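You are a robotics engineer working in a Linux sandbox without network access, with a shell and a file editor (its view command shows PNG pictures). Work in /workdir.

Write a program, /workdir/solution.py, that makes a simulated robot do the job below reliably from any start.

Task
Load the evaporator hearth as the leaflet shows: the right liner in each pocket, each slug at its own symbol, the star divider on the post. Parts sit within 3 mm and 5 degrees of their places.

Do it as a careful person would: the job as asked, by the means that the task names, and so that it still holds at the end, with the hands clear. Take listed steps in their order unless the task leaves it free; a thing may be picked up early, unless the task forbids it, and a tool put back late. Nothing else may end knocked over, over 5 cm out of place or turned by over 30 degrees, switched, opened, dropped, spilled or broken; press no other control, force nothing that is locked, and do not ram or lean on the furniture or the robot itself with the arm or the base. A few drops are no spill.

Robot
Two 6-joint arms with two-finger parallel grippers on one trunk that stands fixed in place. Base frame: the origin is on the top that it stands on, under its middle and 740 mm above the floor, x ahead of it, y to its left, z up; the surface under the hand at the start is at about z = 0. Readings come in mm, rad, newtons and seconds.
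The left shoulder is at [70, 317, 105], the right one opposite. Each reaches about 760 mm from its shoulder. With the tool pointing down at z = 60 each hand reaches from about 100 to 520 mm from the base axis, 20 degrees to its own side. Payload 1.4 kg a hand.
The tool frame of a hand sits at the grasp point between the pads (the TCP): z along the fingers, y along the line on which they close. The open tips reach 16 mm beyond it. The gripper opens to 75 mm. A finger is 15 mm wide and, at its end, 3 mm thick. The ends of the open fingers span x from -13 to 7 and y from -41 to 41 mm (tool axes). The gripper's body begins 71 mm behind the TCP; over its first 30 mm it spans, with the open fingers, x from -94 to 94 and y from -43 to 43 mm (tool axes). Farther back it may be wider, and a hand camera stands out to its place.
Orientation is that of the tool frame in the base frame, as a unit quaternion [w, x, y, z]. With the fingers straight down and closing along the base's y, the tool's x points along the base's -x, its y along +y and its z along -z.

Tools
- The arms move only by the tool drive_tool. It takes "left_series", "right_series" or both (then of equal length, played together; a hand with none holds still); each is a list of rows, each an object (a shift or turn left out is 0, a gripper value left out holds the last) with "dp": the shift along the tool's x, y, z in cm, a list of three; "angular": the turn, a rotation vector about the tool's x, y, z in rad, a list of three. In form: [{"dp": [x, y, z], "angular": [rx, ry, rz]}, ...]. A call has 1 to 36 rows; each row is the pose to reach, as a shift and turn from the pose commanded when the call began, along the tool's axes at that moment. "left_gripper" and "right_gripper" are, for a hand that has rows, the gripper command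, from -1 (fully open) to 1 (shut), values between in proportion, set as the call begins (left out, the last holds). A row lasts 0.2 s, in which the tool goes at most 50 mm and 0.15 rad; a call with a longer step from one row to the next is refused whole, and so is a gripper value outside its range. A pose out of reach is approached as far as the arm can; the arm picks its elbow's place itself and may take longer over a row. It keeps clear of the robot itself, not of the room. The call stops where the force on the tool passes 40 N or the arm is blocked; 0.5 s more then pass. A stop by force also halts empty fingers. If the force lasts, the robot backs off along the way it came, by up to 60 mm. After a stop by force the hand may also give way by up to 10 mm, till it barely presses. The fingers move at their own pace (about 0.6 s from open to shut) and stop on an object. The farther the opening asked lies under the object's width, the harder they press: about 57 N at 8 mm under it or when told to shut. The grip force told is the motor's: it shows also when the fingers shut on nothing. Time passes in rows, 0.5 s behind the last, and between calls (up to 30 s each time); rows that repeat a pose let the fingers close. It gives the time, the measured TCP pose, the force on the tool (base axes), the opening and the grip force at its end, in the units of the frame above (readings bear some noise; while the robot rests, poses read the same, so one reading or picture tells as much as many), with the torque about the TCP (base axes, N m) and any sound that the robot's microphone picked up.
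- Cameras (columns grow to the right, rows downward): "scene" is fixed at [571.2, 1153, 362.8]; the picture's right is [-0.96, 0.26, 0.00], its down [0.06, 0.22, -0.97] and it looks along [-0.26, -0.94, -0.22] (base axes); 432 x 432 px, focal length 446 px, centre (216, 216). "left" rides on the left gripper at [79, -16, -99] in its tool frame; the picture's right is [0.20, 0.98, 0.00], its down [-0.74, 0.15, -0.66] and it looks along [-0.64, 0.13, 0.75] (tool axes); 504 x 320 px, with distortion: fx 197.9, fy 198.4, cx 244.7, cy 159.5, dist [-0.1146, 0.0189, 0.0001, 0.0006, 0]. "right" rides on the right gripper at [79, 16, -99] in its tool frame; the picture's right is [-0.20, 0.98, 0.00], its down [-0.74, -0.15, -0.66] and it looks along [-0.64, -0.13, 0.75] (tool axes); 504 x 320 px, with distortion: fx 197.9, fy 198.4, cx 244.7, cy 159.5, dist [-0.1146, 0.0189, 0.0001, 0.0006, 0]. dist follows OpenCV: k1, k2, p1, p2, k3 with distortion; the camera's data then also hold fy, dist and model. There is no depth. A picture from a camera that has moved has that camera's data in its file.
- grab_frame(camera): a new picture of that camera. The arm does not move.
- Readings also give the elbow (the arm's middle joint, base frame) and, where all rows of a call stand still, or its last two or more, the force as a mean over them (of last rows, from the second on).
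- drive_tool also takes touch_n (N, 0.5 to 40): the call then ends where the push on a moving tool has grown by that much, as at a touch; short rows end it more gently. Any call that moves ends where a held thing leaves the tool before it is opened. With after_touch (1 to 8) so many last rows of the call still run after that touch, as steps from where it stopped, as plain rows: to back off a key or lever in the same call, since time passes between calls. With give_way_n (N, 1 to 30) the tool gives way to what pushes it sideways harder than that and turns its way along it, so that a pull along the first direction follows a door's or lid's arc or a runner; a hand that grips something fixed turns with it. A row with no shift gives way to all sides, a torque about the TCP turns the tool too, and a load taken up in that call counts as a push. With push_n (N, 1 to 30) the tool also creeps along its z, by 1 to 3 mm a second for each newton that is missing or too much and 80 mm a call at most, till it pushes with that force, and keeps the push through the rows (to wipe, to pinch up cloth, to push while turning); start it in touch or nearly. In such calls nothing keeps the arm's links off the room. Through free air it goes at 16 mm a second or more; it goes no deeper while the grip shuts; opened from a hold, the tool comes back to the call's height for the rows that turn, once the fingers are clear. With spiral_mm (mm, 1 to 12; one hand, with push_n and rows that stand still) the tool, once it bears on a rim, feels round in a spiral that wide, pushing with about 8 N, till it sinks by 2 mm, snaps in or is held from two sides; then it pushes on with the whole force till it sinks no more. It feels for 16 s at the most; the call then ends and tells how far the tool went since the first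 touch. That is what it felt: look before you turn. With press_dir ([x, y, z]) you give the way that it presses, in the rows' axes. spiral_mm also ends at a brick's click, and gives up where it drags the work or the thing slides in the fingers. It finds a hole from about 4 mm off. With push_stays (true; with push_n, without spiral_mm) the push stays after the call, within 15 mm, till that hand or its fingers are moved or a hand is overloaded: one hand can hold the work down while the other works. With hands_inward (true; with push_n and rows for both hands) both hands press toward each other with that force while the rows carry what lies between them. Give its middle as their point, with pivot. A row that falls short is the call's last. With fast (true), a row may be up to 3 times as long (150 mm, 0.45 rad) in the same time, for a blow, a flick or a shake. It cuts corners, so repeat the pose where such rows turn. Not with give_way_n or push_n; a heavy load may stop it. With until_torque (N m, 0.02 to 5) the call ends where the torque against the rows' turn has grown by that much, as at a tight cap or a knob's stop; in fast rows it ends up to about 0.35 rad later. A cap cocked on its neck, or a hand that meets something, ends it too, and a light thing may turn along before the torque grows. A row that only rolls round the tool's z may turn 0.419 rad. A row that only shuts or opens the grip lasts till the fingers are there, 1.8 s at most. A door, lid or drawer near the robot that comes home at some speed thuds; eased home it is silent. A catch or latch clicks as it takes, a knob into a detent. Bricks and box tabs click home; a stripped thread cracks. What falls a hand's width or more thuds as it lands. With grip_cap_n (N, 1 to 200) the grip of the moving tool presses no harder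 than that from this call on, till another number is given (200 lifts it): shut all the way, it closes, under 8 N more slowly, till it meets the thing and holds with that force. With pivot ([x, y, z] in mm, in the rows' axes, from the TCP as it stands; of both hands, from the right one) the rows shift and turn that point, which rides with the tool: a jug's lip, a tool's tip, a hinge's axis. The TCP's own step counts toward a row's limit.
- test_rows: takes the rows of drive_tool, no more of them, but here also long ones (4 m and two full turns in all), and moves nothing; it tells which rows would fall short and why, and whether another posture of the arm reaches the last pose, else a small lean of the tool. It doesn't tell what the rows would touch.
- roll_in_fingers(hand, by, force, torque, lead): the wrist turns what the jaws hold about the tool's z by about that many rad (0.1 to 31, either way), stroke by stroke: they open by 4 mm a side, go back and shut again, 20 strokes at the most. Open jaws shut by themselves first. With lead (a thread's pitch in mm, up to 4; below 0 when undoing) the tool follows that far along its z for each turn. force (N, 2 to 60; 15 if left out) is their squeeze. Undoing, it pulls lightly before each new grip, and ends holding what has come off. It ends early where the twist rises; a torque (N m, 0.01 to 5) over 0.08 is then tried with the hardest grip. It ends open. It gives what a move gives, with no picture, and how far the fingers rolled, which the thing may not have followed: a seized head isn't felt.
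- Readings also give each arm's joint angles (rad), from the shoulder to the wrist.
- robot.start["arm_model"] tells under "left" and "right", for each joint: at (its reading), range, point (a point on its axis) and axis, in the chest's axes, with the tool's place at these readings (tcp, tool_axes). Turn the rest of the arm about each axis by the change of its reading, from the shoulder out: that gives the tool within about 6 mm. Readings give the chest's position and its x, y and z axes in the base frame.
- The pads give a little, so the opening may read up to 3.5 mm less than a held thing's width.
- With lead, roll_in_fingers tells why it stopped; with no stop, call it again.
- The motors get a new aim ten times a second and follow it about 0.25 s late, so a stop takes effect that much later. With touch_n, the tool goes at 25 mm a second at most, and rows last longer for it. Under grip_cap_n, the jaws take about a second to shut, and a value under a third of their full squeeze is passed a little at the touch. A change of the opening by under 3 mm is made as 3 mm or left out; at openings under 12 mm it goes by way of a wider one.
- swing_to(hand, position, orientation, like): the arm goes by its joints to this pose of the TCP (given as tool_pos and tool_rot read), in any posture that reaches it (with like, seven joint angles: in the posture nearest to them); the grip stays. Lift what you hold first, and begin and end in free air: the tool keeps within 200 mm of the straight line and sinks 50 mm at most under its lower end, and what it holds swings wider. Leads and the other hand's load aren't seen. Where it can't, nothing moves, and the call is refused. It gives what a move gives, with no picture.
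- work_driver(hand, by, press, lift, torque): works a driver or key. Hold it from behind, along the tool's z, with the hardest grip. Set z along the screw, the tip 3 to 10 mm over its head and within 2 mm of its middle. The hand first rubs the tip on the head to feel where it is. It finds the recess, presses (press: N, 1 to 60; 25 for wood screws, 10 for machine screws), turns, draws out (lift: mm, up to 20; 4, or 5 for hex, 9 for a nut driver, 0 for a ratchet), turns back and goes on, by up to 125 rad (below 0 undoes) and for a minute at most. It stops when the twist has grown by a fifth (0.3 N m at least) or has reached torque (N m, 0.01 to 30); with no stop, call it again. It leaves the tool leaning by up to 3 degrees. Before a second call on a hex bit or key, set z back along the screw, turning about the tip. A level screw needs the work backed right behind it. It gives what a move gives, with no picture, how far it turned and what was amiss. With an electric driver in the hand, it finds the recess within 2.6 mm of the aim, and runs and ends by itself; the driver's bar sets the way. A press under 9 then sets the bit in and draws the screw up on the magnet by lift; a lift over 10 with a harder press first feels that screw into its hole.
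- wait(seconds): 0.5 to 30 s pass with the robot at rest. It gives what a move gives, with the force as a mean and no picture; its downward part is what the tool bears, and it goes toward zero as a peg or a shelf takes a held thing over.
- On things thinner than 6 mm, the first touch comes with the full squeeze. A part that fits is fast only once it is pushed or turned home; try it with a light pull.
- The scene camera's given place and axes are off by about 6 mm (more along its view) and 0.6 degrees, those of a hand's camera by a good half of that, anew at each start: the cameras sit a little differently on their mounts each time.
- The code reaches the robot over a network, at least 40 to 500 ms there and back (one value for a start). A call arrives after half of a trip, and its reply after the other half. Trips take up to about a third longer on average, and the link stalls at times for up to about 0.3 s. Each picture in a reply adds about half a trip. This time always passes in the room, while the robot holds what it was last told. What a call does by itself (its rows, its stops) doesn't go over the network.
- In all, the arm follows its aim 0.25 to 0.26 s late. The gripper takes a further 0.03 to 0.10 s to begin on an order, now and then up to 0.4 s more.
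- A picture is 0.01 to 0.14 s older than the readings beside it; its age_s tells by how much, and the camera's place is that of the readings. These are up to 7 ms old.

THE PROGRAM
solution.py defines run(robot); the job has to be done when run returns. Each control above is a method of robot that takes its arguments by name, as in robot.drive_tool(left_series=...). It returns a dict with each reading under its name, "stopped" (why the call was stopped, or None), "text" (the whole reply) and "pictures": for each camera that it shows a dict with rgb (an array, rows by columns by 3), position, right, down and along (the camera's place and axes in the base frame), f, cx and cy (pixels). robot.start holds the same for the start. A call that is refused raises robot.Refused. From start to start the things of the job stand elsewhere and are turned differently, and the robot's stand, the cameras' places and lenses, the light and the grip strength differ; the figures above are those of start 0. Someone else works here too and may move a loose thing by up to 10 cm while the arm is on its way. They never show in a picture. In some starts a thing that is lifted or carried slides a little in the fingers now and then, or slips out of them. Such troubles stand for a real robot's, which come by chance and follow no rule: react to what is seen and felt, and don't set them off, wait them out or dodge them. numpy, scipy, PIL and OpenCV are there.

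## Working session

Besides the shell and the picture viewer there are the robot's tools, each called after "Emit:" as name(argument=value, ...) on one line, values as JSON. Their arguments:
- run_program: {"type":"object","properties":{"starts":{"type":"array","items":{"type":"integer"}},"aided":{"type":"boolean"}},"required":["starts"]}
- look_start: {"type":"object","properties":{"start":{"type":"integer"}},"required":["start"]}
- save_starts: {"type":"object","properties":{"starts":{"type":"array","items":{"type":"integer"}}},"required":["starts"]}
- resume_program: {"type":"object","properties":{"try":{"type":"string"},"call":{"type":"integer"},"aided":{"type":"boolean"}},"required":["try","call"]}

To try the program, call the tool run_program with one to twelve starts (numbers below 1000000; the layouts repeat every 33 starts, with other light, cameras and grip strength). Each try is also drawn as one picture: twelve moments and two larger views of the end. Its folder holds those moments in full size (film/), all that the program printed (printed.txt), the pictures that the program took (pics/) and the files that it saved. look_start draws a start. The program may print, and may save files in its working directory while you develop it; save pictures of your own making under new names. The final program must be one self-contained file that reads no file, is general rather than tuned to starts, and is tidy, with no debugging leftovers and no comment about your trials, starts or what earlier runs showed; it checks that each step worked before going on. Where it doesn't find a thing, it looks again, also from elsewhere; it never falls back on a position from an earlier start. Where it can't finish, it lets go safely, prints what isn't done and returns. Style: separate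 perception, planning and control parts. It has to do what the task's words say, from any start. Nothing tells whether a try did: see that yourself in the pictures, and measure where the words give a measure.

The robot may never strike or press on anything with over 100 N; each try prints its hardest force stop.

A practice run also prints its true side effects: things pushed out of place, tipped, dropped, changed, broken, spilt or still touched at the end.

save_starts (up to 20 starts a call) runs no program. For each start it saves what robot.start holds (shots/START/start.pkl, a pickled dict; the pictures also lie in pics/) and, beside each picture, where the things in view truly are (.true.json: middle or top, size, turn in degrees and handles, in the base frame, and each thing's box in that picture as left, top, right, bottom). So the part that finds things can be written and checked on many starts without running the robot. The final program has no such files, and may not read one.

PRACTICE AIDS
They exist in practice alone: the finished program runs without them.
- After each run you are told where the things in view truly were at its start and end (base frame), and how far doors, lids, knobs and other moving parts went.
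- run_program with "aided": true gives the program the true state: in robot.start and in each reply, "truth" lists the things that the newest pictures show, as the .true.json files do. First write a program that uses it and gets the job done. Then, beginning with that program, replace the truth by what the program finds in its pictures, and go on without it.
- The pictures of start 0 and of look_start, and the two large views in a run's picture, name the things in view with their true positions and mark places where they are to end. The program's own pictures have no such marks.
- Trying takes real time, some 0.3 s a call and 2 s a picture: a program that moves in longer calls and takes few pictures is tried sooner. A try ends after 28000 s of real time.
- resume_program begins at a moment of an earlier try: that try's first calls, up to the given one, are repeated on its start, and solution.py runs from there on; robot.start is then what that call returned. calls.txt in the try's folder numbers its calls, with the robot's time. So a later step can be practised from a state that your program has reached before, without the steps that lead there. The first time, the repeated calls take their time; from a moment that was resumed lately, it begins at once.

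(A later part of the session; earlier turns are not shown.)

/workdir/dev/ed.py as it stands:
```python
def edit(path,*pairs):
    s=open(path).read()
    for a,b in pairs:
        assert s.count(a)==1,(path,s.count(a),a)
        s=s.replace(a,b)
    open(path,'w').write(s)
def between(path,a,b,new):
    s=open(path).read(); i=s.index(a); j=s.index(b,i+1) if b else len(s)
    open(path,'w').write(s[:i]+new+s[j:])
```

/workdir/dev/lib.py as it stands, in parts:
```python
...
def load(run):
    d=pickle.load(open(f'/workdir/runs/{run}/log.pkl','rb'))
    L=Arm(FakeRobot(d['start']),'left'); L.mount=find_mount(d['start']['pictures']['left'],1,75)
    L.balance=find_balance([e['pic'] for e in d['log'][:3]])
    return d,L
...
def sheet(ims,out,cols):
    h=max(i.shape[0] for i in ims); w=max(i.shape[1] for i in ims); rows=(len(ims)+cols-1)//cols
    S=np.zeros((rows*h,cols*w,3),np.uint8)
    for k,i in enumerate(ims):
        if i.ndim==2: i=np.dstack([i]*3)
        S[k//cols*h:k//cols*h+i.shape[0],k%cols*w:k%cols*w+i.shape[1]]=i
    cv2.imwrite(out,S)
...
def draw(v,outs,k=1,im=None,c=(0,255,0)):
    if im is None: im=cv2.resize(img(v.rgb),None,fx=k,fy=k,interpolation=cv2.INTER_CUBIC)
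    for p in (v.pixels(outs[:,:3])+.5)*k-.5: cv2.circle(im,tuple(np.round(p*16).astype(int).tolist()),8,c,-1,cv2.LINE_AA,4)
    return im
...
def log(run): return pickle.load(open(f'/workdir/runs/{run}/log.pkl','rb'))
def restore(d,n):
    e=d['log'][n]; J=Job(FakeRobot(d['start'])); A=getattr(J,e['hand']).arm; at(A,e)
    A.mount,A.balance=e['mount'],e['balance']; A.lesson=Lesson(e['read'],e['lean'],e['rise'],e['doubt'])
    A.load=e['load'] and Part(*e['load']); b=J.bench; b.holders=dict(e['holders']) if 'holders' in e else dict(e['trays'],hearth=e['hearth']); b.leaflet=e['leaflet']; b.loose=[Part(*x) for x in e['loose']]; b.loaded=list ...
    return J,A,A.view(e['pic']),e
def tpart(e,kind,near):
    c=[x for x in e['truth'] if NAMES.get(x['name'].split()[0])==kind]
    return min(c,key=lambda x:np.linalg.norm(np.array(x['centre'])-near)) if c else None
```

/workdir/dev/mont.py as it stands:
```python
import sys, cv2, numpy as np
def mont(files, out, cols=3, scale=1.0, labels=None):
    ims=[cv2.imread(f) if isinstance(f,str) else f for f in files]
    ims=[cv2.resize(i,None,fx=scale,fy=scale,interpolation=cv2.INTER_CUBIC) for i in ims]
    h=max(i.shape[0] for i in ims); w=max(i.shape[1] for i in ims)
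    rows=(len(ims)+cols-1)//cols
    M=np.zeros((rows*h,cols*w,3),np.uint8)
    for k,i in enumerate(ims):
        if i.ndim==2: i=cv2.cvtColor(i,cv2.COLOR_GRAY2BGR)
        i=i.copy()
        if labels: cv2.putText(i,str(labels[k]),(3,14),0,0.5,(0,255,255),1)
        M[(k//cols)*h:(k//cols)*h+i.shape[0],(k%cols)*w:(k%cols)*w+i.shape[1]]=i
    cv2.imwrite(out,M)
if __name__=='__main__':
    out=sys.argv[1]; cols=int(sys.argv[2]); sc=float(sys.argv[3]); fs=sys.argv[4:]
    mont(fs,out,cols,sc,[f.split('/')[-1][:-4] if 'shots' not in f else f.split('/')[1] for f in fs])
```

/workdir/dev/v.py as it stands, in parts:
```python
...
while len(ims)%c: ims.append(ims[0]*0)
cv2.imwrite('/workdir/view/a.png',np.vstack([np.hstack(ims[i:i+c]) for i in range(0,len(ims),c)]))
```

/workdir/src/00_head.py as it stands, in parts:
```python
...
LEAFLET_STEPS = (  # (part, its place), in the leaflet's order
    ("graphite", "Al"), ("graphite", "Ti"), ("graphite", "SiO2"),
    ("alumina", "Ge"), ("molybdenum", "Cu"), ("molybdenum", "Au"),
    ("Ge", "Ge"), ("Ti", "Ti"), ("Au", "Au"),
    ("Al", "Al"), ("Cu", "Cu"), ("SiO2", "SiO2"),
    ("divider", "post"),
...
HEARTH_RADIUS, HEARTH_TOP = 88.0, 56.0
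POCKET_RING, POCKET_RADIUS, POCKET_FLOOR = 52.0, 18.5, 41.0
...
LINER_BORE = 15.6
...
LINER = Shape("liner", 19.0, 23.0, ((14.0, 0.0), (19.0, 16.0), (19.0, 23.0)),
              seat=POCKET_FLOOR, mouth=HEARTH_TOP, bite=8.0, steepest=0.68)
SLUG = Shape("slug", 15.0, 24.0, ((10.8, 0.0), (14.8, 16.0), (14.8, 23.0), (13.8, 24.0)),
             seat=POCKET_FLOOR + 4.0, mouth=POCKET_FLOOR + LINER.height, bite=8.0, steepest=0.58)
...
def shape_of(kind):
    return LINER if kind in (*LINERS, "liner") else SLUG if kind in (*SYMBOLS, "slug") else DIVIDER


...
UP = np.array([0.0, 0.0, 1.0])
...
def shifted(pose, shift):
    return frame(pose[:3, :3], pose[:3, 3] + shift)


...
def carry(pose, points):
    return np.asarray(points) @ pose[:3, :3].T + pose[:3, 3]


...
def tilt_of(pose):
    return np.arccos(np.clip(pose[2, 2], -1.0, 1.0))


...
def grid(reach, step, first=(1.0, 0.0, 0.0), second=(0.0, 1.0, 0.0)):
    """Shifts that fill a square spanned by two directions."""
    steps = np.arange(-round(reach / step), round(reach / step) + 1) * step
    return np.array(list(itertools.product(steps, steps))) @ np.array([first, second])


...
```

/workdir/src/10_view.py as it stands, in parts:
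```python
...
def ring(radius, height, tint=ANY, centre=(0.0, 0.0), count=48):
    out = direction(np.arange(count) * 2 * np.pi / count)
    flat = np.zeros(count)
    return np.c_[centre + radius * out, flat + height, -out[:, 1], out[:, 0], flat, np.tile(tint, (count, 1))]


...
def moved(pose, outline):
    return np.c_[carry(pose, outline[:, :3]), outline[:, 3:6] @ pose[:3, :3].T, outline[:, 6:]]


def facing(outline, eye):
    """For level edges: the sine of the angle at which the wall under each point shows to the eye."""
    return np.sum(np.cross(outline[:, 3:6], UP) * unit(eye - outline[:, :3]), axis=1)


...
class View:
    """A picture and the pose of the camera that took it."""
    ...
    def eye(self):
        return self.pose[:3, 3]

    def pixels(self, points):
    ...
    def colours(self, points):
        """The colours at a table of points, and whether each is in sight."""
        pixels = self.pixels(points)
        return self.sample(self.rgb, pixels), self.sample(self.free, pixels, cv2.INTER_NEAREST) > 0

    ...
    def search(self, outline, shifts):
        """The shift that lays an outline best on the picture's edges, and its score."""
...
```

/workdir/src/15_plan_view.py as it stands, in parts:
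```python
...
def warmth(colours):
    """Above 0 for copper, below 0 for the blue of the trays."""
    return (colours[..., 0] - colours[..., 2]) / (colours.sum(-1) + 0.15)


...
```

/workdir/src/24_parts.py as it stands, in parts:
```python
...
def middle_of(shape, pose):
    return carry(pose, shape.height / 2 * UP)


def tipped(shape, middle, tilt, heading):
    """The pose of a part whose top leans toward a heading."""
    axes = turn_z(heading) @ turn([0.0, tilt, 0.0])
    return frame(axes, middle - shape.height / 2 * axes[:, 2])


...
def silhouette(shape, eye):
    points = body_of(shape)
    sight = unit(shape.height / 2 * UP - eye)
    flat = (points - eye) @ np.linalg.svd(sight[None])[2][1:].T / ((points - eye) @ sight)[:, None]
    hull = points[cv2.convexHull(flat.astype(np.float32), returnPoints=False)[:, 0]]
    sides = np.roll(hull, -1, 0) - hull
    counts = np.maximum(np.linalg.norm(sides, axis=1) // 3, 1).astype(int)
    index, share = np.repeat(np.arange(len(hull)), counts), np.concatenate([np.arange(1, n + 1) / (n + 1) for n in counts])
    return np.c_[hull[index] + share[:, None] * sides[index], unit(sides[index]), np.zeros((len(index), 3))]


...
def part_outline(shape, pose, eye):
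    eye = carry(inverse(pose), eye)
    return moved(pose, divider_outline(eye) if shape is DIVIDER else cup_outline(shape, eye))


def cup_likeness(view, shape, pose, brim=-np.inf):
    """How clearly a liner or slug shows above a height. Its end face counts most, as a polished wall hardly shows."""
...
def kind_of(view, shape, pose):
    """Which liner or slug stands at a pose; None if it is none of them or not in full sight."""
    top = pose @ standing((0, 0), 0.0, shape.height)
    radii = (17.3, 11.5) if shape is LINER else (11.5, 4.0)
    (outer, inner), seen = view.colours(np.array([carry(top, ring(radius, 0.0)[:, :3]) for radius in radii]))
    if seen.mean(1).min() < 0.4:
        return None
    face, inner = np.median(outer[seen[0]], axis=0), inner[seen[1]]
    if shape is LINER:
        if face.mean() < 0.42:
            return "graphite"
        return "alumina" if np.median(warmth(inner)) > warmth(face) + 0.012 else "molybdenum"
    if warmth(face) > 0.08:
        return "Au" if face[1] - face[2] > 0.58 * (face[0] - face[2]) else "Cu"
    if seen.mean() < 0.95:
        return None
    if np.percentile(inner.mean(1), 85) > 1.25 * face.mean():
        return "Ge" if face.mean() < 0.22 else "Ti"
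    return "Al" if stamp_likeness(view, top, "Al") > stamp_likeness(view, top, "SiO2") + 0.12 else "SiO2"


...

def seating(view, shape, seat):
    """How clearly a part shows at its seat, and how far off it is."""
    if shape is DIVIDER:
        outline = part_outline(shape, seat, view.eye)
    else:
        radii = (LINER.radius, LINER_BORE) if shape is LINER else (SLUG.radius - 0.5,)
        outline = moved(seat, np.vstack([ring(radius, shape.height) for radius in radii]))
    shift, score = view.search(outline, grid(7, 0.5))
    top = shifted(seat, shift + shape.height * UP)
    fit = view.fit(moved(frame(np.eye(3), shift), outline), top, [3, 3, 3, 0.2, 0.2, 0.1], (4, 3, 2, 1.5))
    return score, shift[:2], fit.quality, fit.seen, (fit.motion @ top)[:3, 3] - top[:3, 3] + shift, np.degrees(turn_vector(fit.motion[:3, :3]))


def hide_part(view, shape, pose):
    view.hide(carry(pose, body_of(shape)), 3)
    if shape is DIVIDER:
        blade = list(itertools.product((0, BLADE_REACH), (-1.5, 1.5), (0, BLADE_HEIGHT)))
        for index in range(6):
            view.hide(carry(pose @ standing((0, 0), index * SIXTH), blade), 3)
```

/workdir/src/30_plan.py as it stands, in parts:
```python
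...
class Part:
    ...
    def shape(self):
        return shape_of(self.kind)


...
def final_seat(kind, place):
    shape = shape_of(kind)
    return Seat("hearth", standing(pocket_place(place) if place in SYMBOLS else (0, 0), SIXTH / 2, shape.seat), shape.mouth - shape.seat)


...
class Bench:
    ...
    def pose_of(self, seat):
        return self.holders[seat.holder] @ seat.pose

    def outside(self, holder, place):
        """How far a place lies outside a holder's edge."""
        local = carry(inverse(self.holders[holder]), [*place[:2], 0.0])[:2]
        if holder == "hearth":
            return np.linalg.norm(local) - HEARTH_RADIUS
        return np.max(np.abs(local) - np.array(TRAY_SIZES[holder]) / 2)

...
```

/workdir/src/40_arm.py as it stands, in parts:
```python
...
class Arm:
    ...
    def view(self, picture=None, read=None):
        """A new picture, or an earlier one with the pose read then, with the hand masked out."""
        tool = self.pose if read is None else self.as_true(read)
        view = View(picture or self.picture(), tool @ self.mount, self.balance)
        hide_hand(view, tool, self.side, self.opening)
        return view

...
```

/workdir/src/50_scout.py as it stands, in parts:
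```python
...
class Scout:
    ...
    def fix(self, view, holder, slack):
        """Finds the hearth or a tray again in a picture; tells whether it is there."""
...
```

```bash
cd /workdir && cat > dev/ds2.py <<'EOF'
# dataset of views of the loaded hearth
exec(open('/workdir/dev/lib.py').read())
S=[]
for run in sorted(sum((glob.glob(f'/workdir/runs/{a}*/log.pkl') for a in sys.argv[1:]),[])):
    run=run.split('/')[-2]; d=log(run)
    for n,e in enumerate(d['log']):
        if e['tag'] not in ('run/load','_dev/load','_dev/_cock','_dev/look_at') or not e['loaded']: continue
        J,A,v,_=restore(d,n); b=J.bench
        if b.outside('hearth',v.eye+A.pose[:3,:3]@np.array([-.27,.05,.96])*170)>0 and 'look' in e['tag']: continue
        if not J.left.fix(v,'hearth',20. if 'look' in e['tag'] else 6.): print('nofix',run,n); continue
        C=[]
        for step in LEAFLET_STEPS[:12]:
            sh=shape_of(step[0]); seat=b.pose_of(final_seat(*step)); m=middle_of(sh,seat); t=tpart(e,step[0],m)
            if sh is SLUG and len(b.loaded)<6: continue
            state='absent' if step not in b.loaded else None if t is None else 'seated' if abs(t['centre'][2]-m[2])<2 else 'cocked' if t['tilt']>5 else 'rim'
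            if sh is LINER and (step[1],step[1]) in b.loaded: continue
            if state: C.append((step,seat,state,t and t.get('tilt'),step==b.loaded[-1] and 'look' not in e['tag']))
        v.slopes=None; v.rgb=(np.clip(v.rgb,0,1.27)*200).astype(np.uint8)
        S.append((run,n,'look' in e['tag'],v.__dict__,C))
pickle.dump(S,open('/tmp/seats.pkl','wb')); print(len(S))
EOF
python3 dev/ds2.py 016 017 018 019
cat > /tmp/e.py <<'EOF'
import sys; sys.path.insert(0,'dev')
from ed import *
between('src/24_parts.py','def seating(','def hide_part','''def fix_pocketed(view, shape, seat):
    """The likeness and the pose of a liner or slug in a pocket, where it sits home or is cocked in the mouth."""
    def settle(tilt, heading, reach):
        pose = tipped(shape, middle_of(shape, seat) + (12 if shape is LINER else 18) * tilt * UP, tilt, heading)
        outline = part_outline(shape, pose, view.eye)
        pose = shifted(pose, view.search(outline[outline[:, 2] > shape.mouth], grid(reach, 0.75))[0])
        return cup_likeness(view, shape, pose, shape.mouth), pose

    home = settle(0.0, 0.0, 1.5)
    cocked = max((settle(tilt, heading, 0.75) for tilt in (0.3, 0.42, 0.53, 0.65) for heading in np.arange(24) * np.pi / 12),
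                 key=lambda found: found[0])
    fix_pocketed.s = home[0], cocked[0]
    return home if home[0] > cocked[0] - 0.03 else cocked


''')
edit('src/24_parts.py',('''        if face.mean() < 0.42:
            return "graphite"''','''        if warmth(face) > 0.1:
            return None
        if face.mean() < 0.42:
            return "graphite"'''))
EOF
python3 /tmp/e.py
cat > dev/t2.py <<'EOF'
exec(open('/workdir/dev/lib.py').read())
if len(sys.argv)>1: exec(open(sys.argv[1]).read())
S=pickle.load(open('/tmp/seats.pkl','rb'))
def mk(vd):
    v=View(dict(rgb=vd['rgb']*1.275,f=1,cx=0,cy=0),None); v.__dict__.update({k:x for k,x in vd.items() if k not in ('rgb','slopes')}); return v
def one(a):
    r,n,look,vd,C=a; v=mk(vd); out=[]
    for step,seat,state,tilt,last in C:
        sh=shape_of(step[0])
        if not (look or last or (state=='absent' and n%5==0)) or v.colours(carry(seat,ring(sh.radius,sh.height)[None,:,:3]))[1].mean()<.8: continue
        q,pose=fix_pocketed(v,sh,seat); out.append((state,step[0],look,*fix_pocketed.s,kind_of(v,sh,pose),f'{r[1:3]}/{r[9:]}/{n}',tilt,np.degrees(tilt_of(pose))))
    return out
import multiprocessing as mp
cv2.setNumThreads(1)
with mp.Pool(2) as p: R=sum(p.map(one,S,2),[])
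for key in sorted({x[:2] for x in R}):
    X=[x for x in R if x[:2]==key]; h=np.array([x[3] for x in X]); c=np.array([x[4] for x in X]); pc=lambda a:np.percentile(a,[0,50,100])
    print(*key,len(X),'home',pc(h),'cock',pc(c),'diff',pc(h-c),'kind ok',sum(x[5]==key[1] for x in X),{x[5] for x in X}-{key[1]} if key[0]=='seated' else '')
print([(x[6],x[1],x[0],round(x[3],2),round(x[4],2)) for x in R if (x[0]=='seated' and x[3]<x[4]+.02) or (x[0]=='cocked' and x[3]>x[4]-.08)])
EOF
OMP_NUM_THREADS=1 python3 dev/t2.py | sed 's/np.float64//g; s/np.float32//g'
```

```text
194
absent Al 9 home [0.07 0.34 0.44] cock [0.36 0.45 0.6 ] diff [-0.35 -0.25  0.05] kind ok 1 
absent Au 7 home [0.14 0.38 0.5 ] cock [0.18 0.33 0.62] diff [-0.34 -0.02  0.21] kind ok 0 
absent Cu 15 home [0.09 0.29 0.51] cock [0.2  0.43 0.71] diff [-0.51 -0.11  0.13] kind ok 0 
absent Ge 8 home [0.11 0.26 0.59] cock [0.43 0.54 0.71] diff [-0.36 -0.26 -0.06] kind ok 0 
absent SiO2 18 home [0.11 0.24 0.5 ] cock [0.37 0.5  0.77] diff [-0.58 -0.25 -0.03] kind ok 2 
absent Ti 12 home [0.1  0.21 0.51] cock [0.34 0.5  0.85] diff [-0.56 -0.29 -0.09] kind ok 0 
absent alumina 8 home [0.12 0.17 0.28] cock [0.25 0.28 0.31] diff [-0.17 -0.1  -0.01] kind ok 0 
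absent molybdenum 21 home [0.09 0.24 0.42] cock [0.22 0.27 0.38] diff [-0.18 -0.03  0.13] kind ok 0 
cocked Au 1 home [0.3 0.3 0.3] cock [0.66 0.66 0.66] diff [-0.36 -0.36 -0.36] kind ok 1 
cocked Cu 5 home [0.27 0.3  0.42] cock [0.6  0.65 0.71] diff [-0.44 -0.31 -0.22] kind ok 5 
cocked alumina 5 home [0.2  0.28 0.33] cock [0.51 0.59 0.64] diff [-0.32 -0.3  -0.26] kind ok 5 
cocked graphite 22 home [0.28 0.34 0.56] cock [0.58 0.63 0.82] diff [-0.39 -0.29 -0.09] kind ok 18 
cocked molybdenum 6 home [0.15 0.28 0.39] cock [0.5  0.52 0.57] diff [-0.36 -0.23 -0.19] kind ok 5 
rim SiO2 5 home [0.19 0.23 0.28] cock [0.32 0.38 0.4 ] diff [-0.18 -0.13 -0.11] kind ok 0 
rim molybdenum 8 home [0.18 0.23 0.49] cock [0.23 0.3  0.4 ] diff [-0.12 -0.04  0.1 ] kind ok 4 
seated Al 21 home [0.5  0.63 0.69] cock [0.47 0.56 0.67] diff [-0.1   0.06  0.16] kind ok 21 set()
seated Au 16 home [0.35 0.41 0.48] cock [0.29 0.41 0.55] diff [-0.1  -0.02  0.08] kind ok 16 set()
seated Cu 16 home [0.25 0.38 0.43] cock [0.3  0.4  0.56] diff [-0.15 -0.05  0.02] kind ok 15 {'Al'}
seated Ge 21 home [0.42 0.52 0.67] cock [0.51 0.7  0.88] diff [-0.42 -0.17  0.02] kind ok 21 set()
seated SiO2 16 home [0.53 0.63 0.7 ] cock [0.45 0.62 0.81] diff [-0.17  0.03  0.16] kind ok 16 set()
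seated Ti 19 home [0.42 0.56 0.79] cock [0.44 0.64 0.77] diff [-0.18 -0.05  0.06] kind ok 19 set()
seated alumina 18 home [0.56 0.67 0.78] cock [0.47 0.52 0.58] diff [0.   0.15 0.26] kind ok 17 {'molybdenum'}
seated graphite 44 home [0.48 0.58 0.72] cock [0.35 0.54 0.74] diff [-0.12  0.05  0.27] kind ok 32 {None}
seated molybdenum 28 home [0.42 0.53 0.66] cock [0.35 0.44 0.53] diff [-0.07  0.07  0.25] kind ok 23 {'graphite'}
[('16/44/9', 'graphite', 'seated', (0.57), (0.61)), ('16/44/21', 'graphite', 'seated', (0.72), (0.74)), ('16/44/29', 'graphite', 'seated', (0.62), (0.65)), ('16/44/43', 'molybdenum', 'seated', (0.51), (0.49)), ('16/44/60', 'Ge', 'seated', (0.51), (0.68)), ('16/44/67', 'Ti', 'seated', (0.59), (0.64)), ('16/44/96', 'Cu', 'seated', (0.38), (0.4)), ('16/52/11', 'graphite', 'seated', (0.52), (0.56)), ('16/52/53', 'molybdenum', 'seated', (0.42), (0.42)), ('16/52/62', 'Ge', 'seated', (0.56), (0.55)), ('16/52/79', 'Au', 'seated', (0.38), (0.38)), ('16/52/94', 'Cu', 'seated', (0.38), (0.37)), ('16/58/8', 'graphite', 'seated', (0.52), (0.52)), ('16/58/56', 'Ge', 'seated', (0.55), (0.69)), ('16/58/63', 'Ti', 'seated', (0.52), (0.54)), ('16/58/86', 'Cu', 'seated', (0.35), (0.46)), ('16/59/9', 'graphite', 'seated', (0.54), (0.59)), ('16/59/57', 'Ge', 'seated', (0.49), (0.51)), ('16/59/64', 'Ti', 'seated', (0.57), (0.58)), ('16/59/88', 'Cu', 'seated', (0.39), (0.39)), ('17/100/74', 'Au', 'seated', (0.36), (0.42)), ('17/100/90', 'Cu', 'seated', (0.41), (0.4)), ('17/101/60', 'molybdenum', 'seated', (0.45), (0.45)), ('17/101/80', 'Ge', 'seated', (0.48), (0.75)), ('17/101/88', 'Ti', 'seated', (0.5), (0.68)), ('17/101/96', 'Au', 'seated', (0.45), (0.44)), ('17/101/112', 'Cu', 'seated', (0.43), (0.56)), ('17/101/120', 'SiO2', 'seated', (0.6), (0.61)), ('17/103/9', 'graphite',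 'seated', (0.56), (0.56)), ('17/103/58', 'Ge', 'seated', (0.42), (0.76)), ('17/103/66', 'Ti', 'seated', (0.55), (0.66)), ('17/103/74', 'Au', 'seated', (0.43), (0.42)), ('17/103/90', 'Cu', 'seated', (0.38), (0.43)), ('17/104/9', 'graphite', 'seated', (0.53), (0.54)), ('17/104/60', 'Ge', 'seated', (0.56), (0.62)), ('17/104/68', 'Ti', 'seated', (0.56), (0.64)), ('17/105/9', 'graphite', 'seated', (0.57), (0.61)), ('17/105/19', 'graphite', 'seated', (0.58), (0.61)), ('17/105/27', 'graphite', 'seated', (0.64), (0.63)), ('17/105/51', 'molybdenum', 'seated', (0.48), (0.47)), ('17/105/60', 'Ge', 'seated', (0.44), (0.6)), ('17/105/68', 'Ti', 'seated', (0.6), (0.71)), ('17/105/84', 'Al', 'seated', (0.61), (0.62)), ('17/105/92', 'Cu', 'seated', (0.39), (0.44)), ('17/105/100', 'SiO2', 'seated', (0.68), (0.68)), ('17/106/9', 'graphite', 'seated', (0.56), (0.62)), ('17/106/58', 'Ge', 'seated', (0.5), (0.65)), ('17/106/66', 'Ti', 'seated', (0.53), (0.65)), ('17/106/74', 'Au', 'seated', (0.4), (0.44)), ('17/106/90', 'Cu', 'seated', (0.37), (0.51)), ('17/106/98', 'SiO2', 'seated', (0.63), (0.63)), ('17/107/9', 'graphite', 'seated', (0.6), (0.63)), ('17/107/60', 'Ge', 'seated', (0.51), (0.76)), ('17/107/68', 'Ti', 'seated', (0.59), (0.63)), ('17/107/76', 'Au', 'seated', (0.47), (0.5)), ('17/107/92', 'Cu', 'seated', (0.43), (0.44)), ('18/2/38', 'alumina', 'seated', (0.56), (0.55)), ('18/39/7', 'graphite', 'seated', (0.49), (0.59)), ('18/39/37', 'molybdenum', 'seated', (0.44), (0.51)), ('18/39/39', 'graphite', 'seated', (0.52), (0.61)), ('18/39/39', 'molybdenum', 'seated', (0.5), (0.53)), ('18/39/40', 'graphite', 'seated', (0.52), (0.63)), ('18/39/41', 'graphite', 'seated', (0.48), (0.59)), ('19/3/9', 'graphite', 'seated', (0.5), (0.53)), ('19/3/57', 'Ge', 'seated', (0.64), (0.63)), ('19/3/63',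 'Ti', 'seated', (0.42), (0.51)), ('19/3/69', 'Au', 'seated', (0.37), (0.38)), ('19/3/81', 'Cu', 'seated', (0.38), (0.53)), ('19/3/87', 'SiO2', 'seated', (0.67), (0.68)), ('19/3/88', 'Ge', 'seated', (0.52), (0.57)), ('19/3/88', 'Ti', 'seated', (0.51), (0.54)), ('19/3/88', 'Au', 'seated', (0.35), (0.38)), ('19/3/88', 'Al', 'seated', (0.5), (0.56)), ('19/3/88', 'Cu', 'seated', (0.25), (0.3)), ('19/3/88', 'SiO2', 'seated', (0.53), (0.63)), ('19/3/89', 'Ge', 'seated', (0.67), (0.87)), ('19/3/89', 'Ti', 'seated', (0.53), (0.63)), ('19/3/89', 'Au', 'seated', (0.38), (0.4)), ('19/3/89', 'Al', 'seated', (0.63), (0.64)), ('19/3/89', 'Cu', 'seated', (0.25), (0.31)), ('19/3/90', 'Ge', 'seated', (0.58), (0.7)), ('19/3/90', 'Ti', 'seated', (0.62), (0.68)), ('19/3/90', 'Al', 'seated', (0.55), (0.54)), ('19/3/90', 'Cu', 'seated', (0.38), (0.39)), ('19/3/90', 'SiO2', 'seated', (0.64), (0.81)), ('19/3/91', 'Ge', 'seated', (0.55), (0.76)), ('19/3/91', 'Cu', 'seated', (0.32), (0.37)), ('19/3/91', 'SiO2', 'seated', (0.59), (0.63)), ('19/55/9', 'graphite', 'seated', (0.55), (0.64)), ('19/55/56', 'Ge', 'seated', (0.48), (0.84)), ('19/55/62', 'Ti', 'seated', (0.57), (0.7)), ('19/55/68', 'Au', 'seated', (0.45), (0.55)), ('19/55/87', 'Ge', 'seated', (0.58), (0.79)), ('19/55/87', 'Ti', 'seated', (0.59), (0.74)), ('19/55/87', 'Au', 'seated', (0.43), (0.51)), ('19/55/87', 'Al', 'seated', (0.57), (0.67)), ('19/55/88', 'Ge', 'seated', (0.52), (0.88)), ('19/55/88', 'Ti', 'seated', (0.66), (0.69)), ('19/55/88', 'Au', 'seated', (0.4), (0.44)), ('19/55/88', 'Al', 'seated', (0.66), (0.66)), ('19/55/89', 'Ge', 'seated', (0.5), (0.78)), ('19/55/89', 'Ti', 'seated', (0.79), (0.77)), ('19/55/89', 'Al', 'seated', (0.61), (0.63)), ('19/55/90', 'Ge', 'seated', (0.45), (0.87)), ('19/55/90', 'Al', 'seated', (0.64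), (0.63))]
```

```bash
cd /workdir && cat > dev/t2.py <<'EOF'
exec(open('/workdir/dev/lib.py').read())
if len(sys.argv)>1: exec(open(sys.argv[1]).read())
S=pickle.load(open('/tmp/seats.pkl','rb'))
def mk(vd):
    v=View(dict(rgb=vd['rgb']*1.275,f=1,cx=0,cy=0),None); v.__dict__.update({k:x for k,x in vd.items() if k not in ('rgb','slopes')}); return v
def one(a):
    r,n,look,vd,C=a; v=mk(vd); out=[]
    for step,seat,state,tilt,last in C:
        sh=shape_of(step[0])
        if not (look or last or (state=='absent' and n%5==0)) or v.colours(carry(seat,ring(sh.radius,sh.height)[None,:,:3]))[1].mean()<.8: continue
        out.append((sh.name,state,step[0] if state=='seated' else '',measure(v,sh,seat,step[0]),f'{r[1:3]}/{r[9:]}/{n}'))
    return out
import multiprocessing as mp
cv2.setNumThreads(1)
with mp.Pool(2) as p: R=sum(p.map(one,S,2),[])
for key in sorted({x[:3] for x in R}):
    X=np.array([x[3] for x in R if x[:3]==key],float)
    print(*key,len(X),*np.percentile(X,[0,20,80,100],axis=0).T)
EOF
cat > /tmp/a.py <<'EOF'
def measure(view,shape,seat,kind):
    radii = (LINER.radius, LINER_BORE) if shape is LINER else (SLUG.radius - 0.5,)
    outline = moved(seat, np.vstack([ring(radius, shape.height) for radius in radii]))
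    shift, score = view.search(outline, grid(1.5, 0.5))
    fit = view.fit(outline, seat, [.3,.3,.01,1e-5,1e-5,1e-5], (2, 1.5,1.5))
    col,seen=view.colours(carry(fit.motion@seat,ring(17.3 if shape is LINER else 12.5,shape.height)[None,:,:3])); col=col[seen]
    m=np.median(col,0); dev=np.percentile(np.linalg.norm(col-m,axis=1),90)/(np.linalg.norm(m)+.5)
    return score,fit.quality,dev,np.percentile(warmth(col),90)
EOF
OMP_NUM_THREADS=1 python3 dev/t2.py /tmp/a.py
```

```text
liner absent  29 [0.15 0.18 0.32 0.41] [0.07 0.15 0.27 0.3 ] [0.23 0.33 0.44 0.57] [0.52 0.55 0.59 0.62]
liner cocked  33 [0.26 0.34 0.55 0.64] [0.15 0.21 0.42 0.52] [0.13 0.22 0.44 0.65] [-0.    0.08  0.21  0.25]
liner rim  8 [0.24 0.24 0.44 0.55] [0.23 0.27 0.38 0.54] [0.3  0.36 0.46 0.48] [0.05 0.18 0.39 0.42]
liner seated alumina 18 [0.82 0.84 0.86 0.87] [0.86 0.89 0.97 0.98] [0.01 0.03 0.08 0.13] [0.01 0.02 0.03 0.04]
liner seated graphite 44 [0.61 0.72 0.79 0.82] [0.58 0.62 0.72 0.84] [0.07 0.08 0.13 0.38] [0.04 0.09 0.16 0.21]
liner seated molybdenum 28 [0.61 0.66 0.78 0.85] [0.6  0.7  0.82 0.94] [0.08 0.14 0.29 0.49] [-0.    0.01  0.03  0.04]
slug absent  69 [0.18 0.38 0.56 0.67] [0.05 0.16 0.41 0.57] [0.04 0.15 0.65 1.64] [-0.02  0.01  0.09  0.56]
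slug cocked  6 [0.38 0.48 0.49 0.56] [0.19 0.19 0.38 0.43] [0.06 0.09 0.15 0.2 ] [0.23 0.24 0.43 0.51]
slug rim  5 [0.2  0.22 0.36 0.36] [0.05 0.09 0.23 0.28] [1.23 1.35 2.32 2.52] [0.01 0.02 0.05 0.05]
slug seated Al 21 [0.74 0.8  0.86 0.88] [0.38 0.51 0.71 0.99] [0.02 0.03 0.1  0.15] [-0.01  0.01  0.01  0.02]
slug seated Au 16 [0.63 0.69 0.78 0.79] [0.46 0.63 0.84 0.95] [0.07 0.12 0.33 0.4 ] [0.24 0.39 0.5  0.53]
slug seated Cu 16 [0.53 0.67 0.72 0.78] [0.5  0.57 0.72 0.84] [0.04 0.08 0.3  0.6 ] [0.09 0.34 0.47 0.51]
slug seated Ge 21 [0.72 0.73 0.85 0.88] [0.39 0.52 0.64 0.67] [0.02 0.04 0.11 0.45] [-0.02  0.02  0.05  0.2 ]
slug seated SiO2 16 [0.82 0.84 0.88 0.88] [0.45 0.5  0.58 0.7 ] [0.   0.01 0.03 0.04] [-0.01 -0.01  0.    0.01]
slug seated Ti 19 [0.75 0.79 0.85 0.87] [0.46 0.52 0.81 0.95] [0.02 0.04 0.12 0.18] [0.   0.01 0.02 0.03]
```

```bash
cd /workdir && cat > /tmp/t.py <<'EOF'
src=open('/workdir/dev/t2.py').read(); exec(src[:src.index('def one')])
X={}; ims=[]
for r,n,look,vd,C in S:
    v=None
    for step,seat,state,tilt,last in C:
        sh=shape_of(step[0])
        if state=='seated' and (look or last) and sh is SLUG:
            v=v or mk(vd)
            if v.colours(carry(seat,ring(sh.radius,sh.height)[None,:,:3]))[1].mean()<.8: continue
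            X.setdefault(step[0],[]).append([[v.fit(moved(seat,ring(rr,h)),seat,[.3,.3,.01,1e-5,1e-5,1e-5],(2,1.5,1.5)).quality for rr in (13.4,13.8,14.2,14.6,15,15.4)] for h in (21,22,23,24,25)])
            if last and r[:3]=='017' and len(ims)<24:
                im=draw(v,moved(seat,ring(14.5,24,count=16)),4); c=(v.pixels(carry(seat,24*UP))*4).astype(int); ims.append(im[c[1]-120:c[1]+120,c[0]-120:c[0]+120])
A=np.concatenate(list(X.values())); print(np.hstack([A.mean(0),np.percentile(A,5,axis=0)]))
sheet(ims,'/workdir/view/a.png',6)
EOF
python3 /tmp/t.py
```

```text
[[0.25 0.34 0.42 0.53 0.69 0.78 0.01 0.05 0.14 0.25 0.34 0.41]
 [0.25 0.36 0.48 0.61 0.78 0.85 0.   0.03 0.2  0.37 0.51 0.6 ]
 [0.27 0.41 0.54 0.66 0.82 0.85 0.   0.1  0.35 0.48 0.59 0.64]
 [0.36 0.47 0.56 0.67 0.8  0.78 0.1  0.22 0.37 0.46 0.54 0.44]
 [0.42 0.52 0.59 0.61 0.69 0.69 0.23 0.36 0.43 0.39 0.37 0.36]]
```

View /workdir/view/a.png

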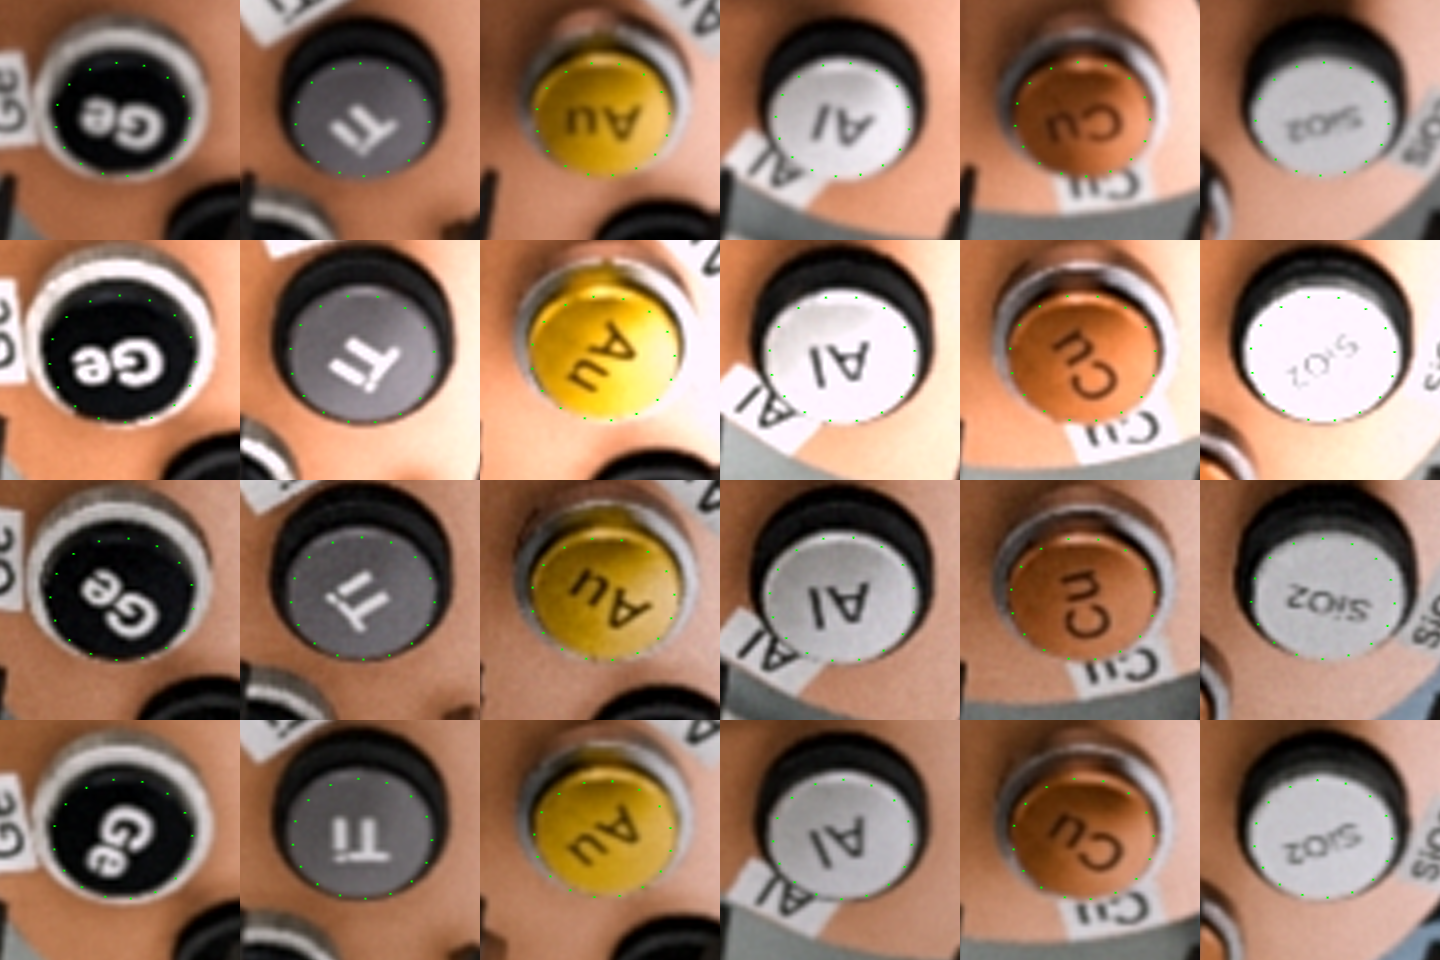

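```bash
cd /workdir && cat > /tmp/a.py <<'EOF'
def measure(view,shape,seat,kind):
    if shape is LINER:
        outline = part_outline(shape, seat, view.eye); base = moved(seat, ring(POCKET_RADIUS, HEARTH_TOP - shape.seat))
        outline = np.vstack([outline[outline[:, 2] > HEARTH_TOP + 2], base[facing(base, view.eye) > 0]])
    else:
        outline = moved(seat, ring(15.2, 23))
    shift, score = view.search(outline, grid(1.0, 0.5))
    fit = view.fit(outline, seat, [.2,.2,.01,1e-5,1e-5,1e-5], (2, 1.5,1.5))
    return score,fit.quality,(score+fit.quality)/2,np.linalg.norm(fit.motion[:2,3]+(fit.motion[:2,:2]-np.eye(2))@seat[:2,3])
EOF
OMP_NUM_THREADS=1 python3 dev/t2.py /tmp/a.py
```

```text
liner absent  29 [0.24 0.29 0.35 0.48] [0.1  0.18 0.4  0.46] [0.18 0.26 0.37 0.45] [0.03 0.06 0.16 0.27]
liner cocked  33 [0.28 0.41 0.58 0.64] [0.23 0.32 0.48 0.55] [0.3  0.38 0.5  0.6 ] [0.04 0.1  0.19 0.24]
liner rim  8 [0.26 0.26 0.46 0.55] [0.31 0.34 0.46 0.51] [0.29 0.31 0.46 0.53] [0.02 0.04 0.11 0.21]
liner seated alumina 18 [0.77 0.8  0.82 0.84] [0.81 0.83 0.9  0.93] [0.81 0.82 0.86 0.87] [0.06 0.11 0.31 0.51]
liner seated graphite 44 [0.65 0.74 0.8  0.83] [0.63 0.68 0.75 0.82] [0.66 0.71 0.78 0.81] [0.06 0.17 0.51 0.66]
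liner seated molybdenum 28 [0.58 0.63 0.73 0.78] [0.59 0.64 0.73 0.81] [0.59 0.66 0.7  0.78] [0.03 0.11 0.26 0.36]
slug absent  69 [0.18 0.38 0.71 0.83] [0.05 0.19 0.45 0.69] [0.16 0.29 0.56 0.74] [0.   0.02 0.1  0.2 ]
slug cocked  6 [0.47 0.52 0.54 0.59] [0.2  0.31 0.41 0.44] [0.36 0.43 0.48 0.48] [0.01 0.01 0.06 0.06]
slug rim  5 [0.27 0.3  0.4  0.4 ] [0.08 0.13 0.23 0.28] [0.18 0.21 0.32 0.34] [0.03 0.04 0.05 0.06]
slug seated Al 21 [0.73 0.79 0.86 0.88] [0.86 0.89 0.98 0.99] [0.81 0.85 0.92 0.93] [0.08 0.17 0.29 0.44]
slug seated Au 16 [0.61 0.69 0.77 0.79] [0.39 0.7  0.93 0.95] [0.57 0.67 0.84 0.86] [0.06 0.09 0.29 0.39]
slug seated Cu 16 [0.5  0.67 0.73 0.78] [0.52 0.72 0.91 0.94] [0.51 0.68 0.82 0.86] [0.04 0.13 0.27 0.41]
slug seated Ge 21 [0.8  0.84 0.87 0.89] [0.43 0.6  0.68 0.74] [0.66 0.72 0.78 0.8 ] [0.05 0.16 0.22 0.31]
slug seated SiO2 16 [0.82 0.83 0.89 0.89] [0.78 0.93 0.99 0.99] [0.81 0.89 0.93 0.94] [0.1  0.15 0.33 0.39]
slug seated Ti 19 [0.75 0.79 0.86 0.87] [0.78 0.79 0.96 0.97] [0.77 0.8  0.9  0.91] [0.08 0.15 0.38 0.43]
```

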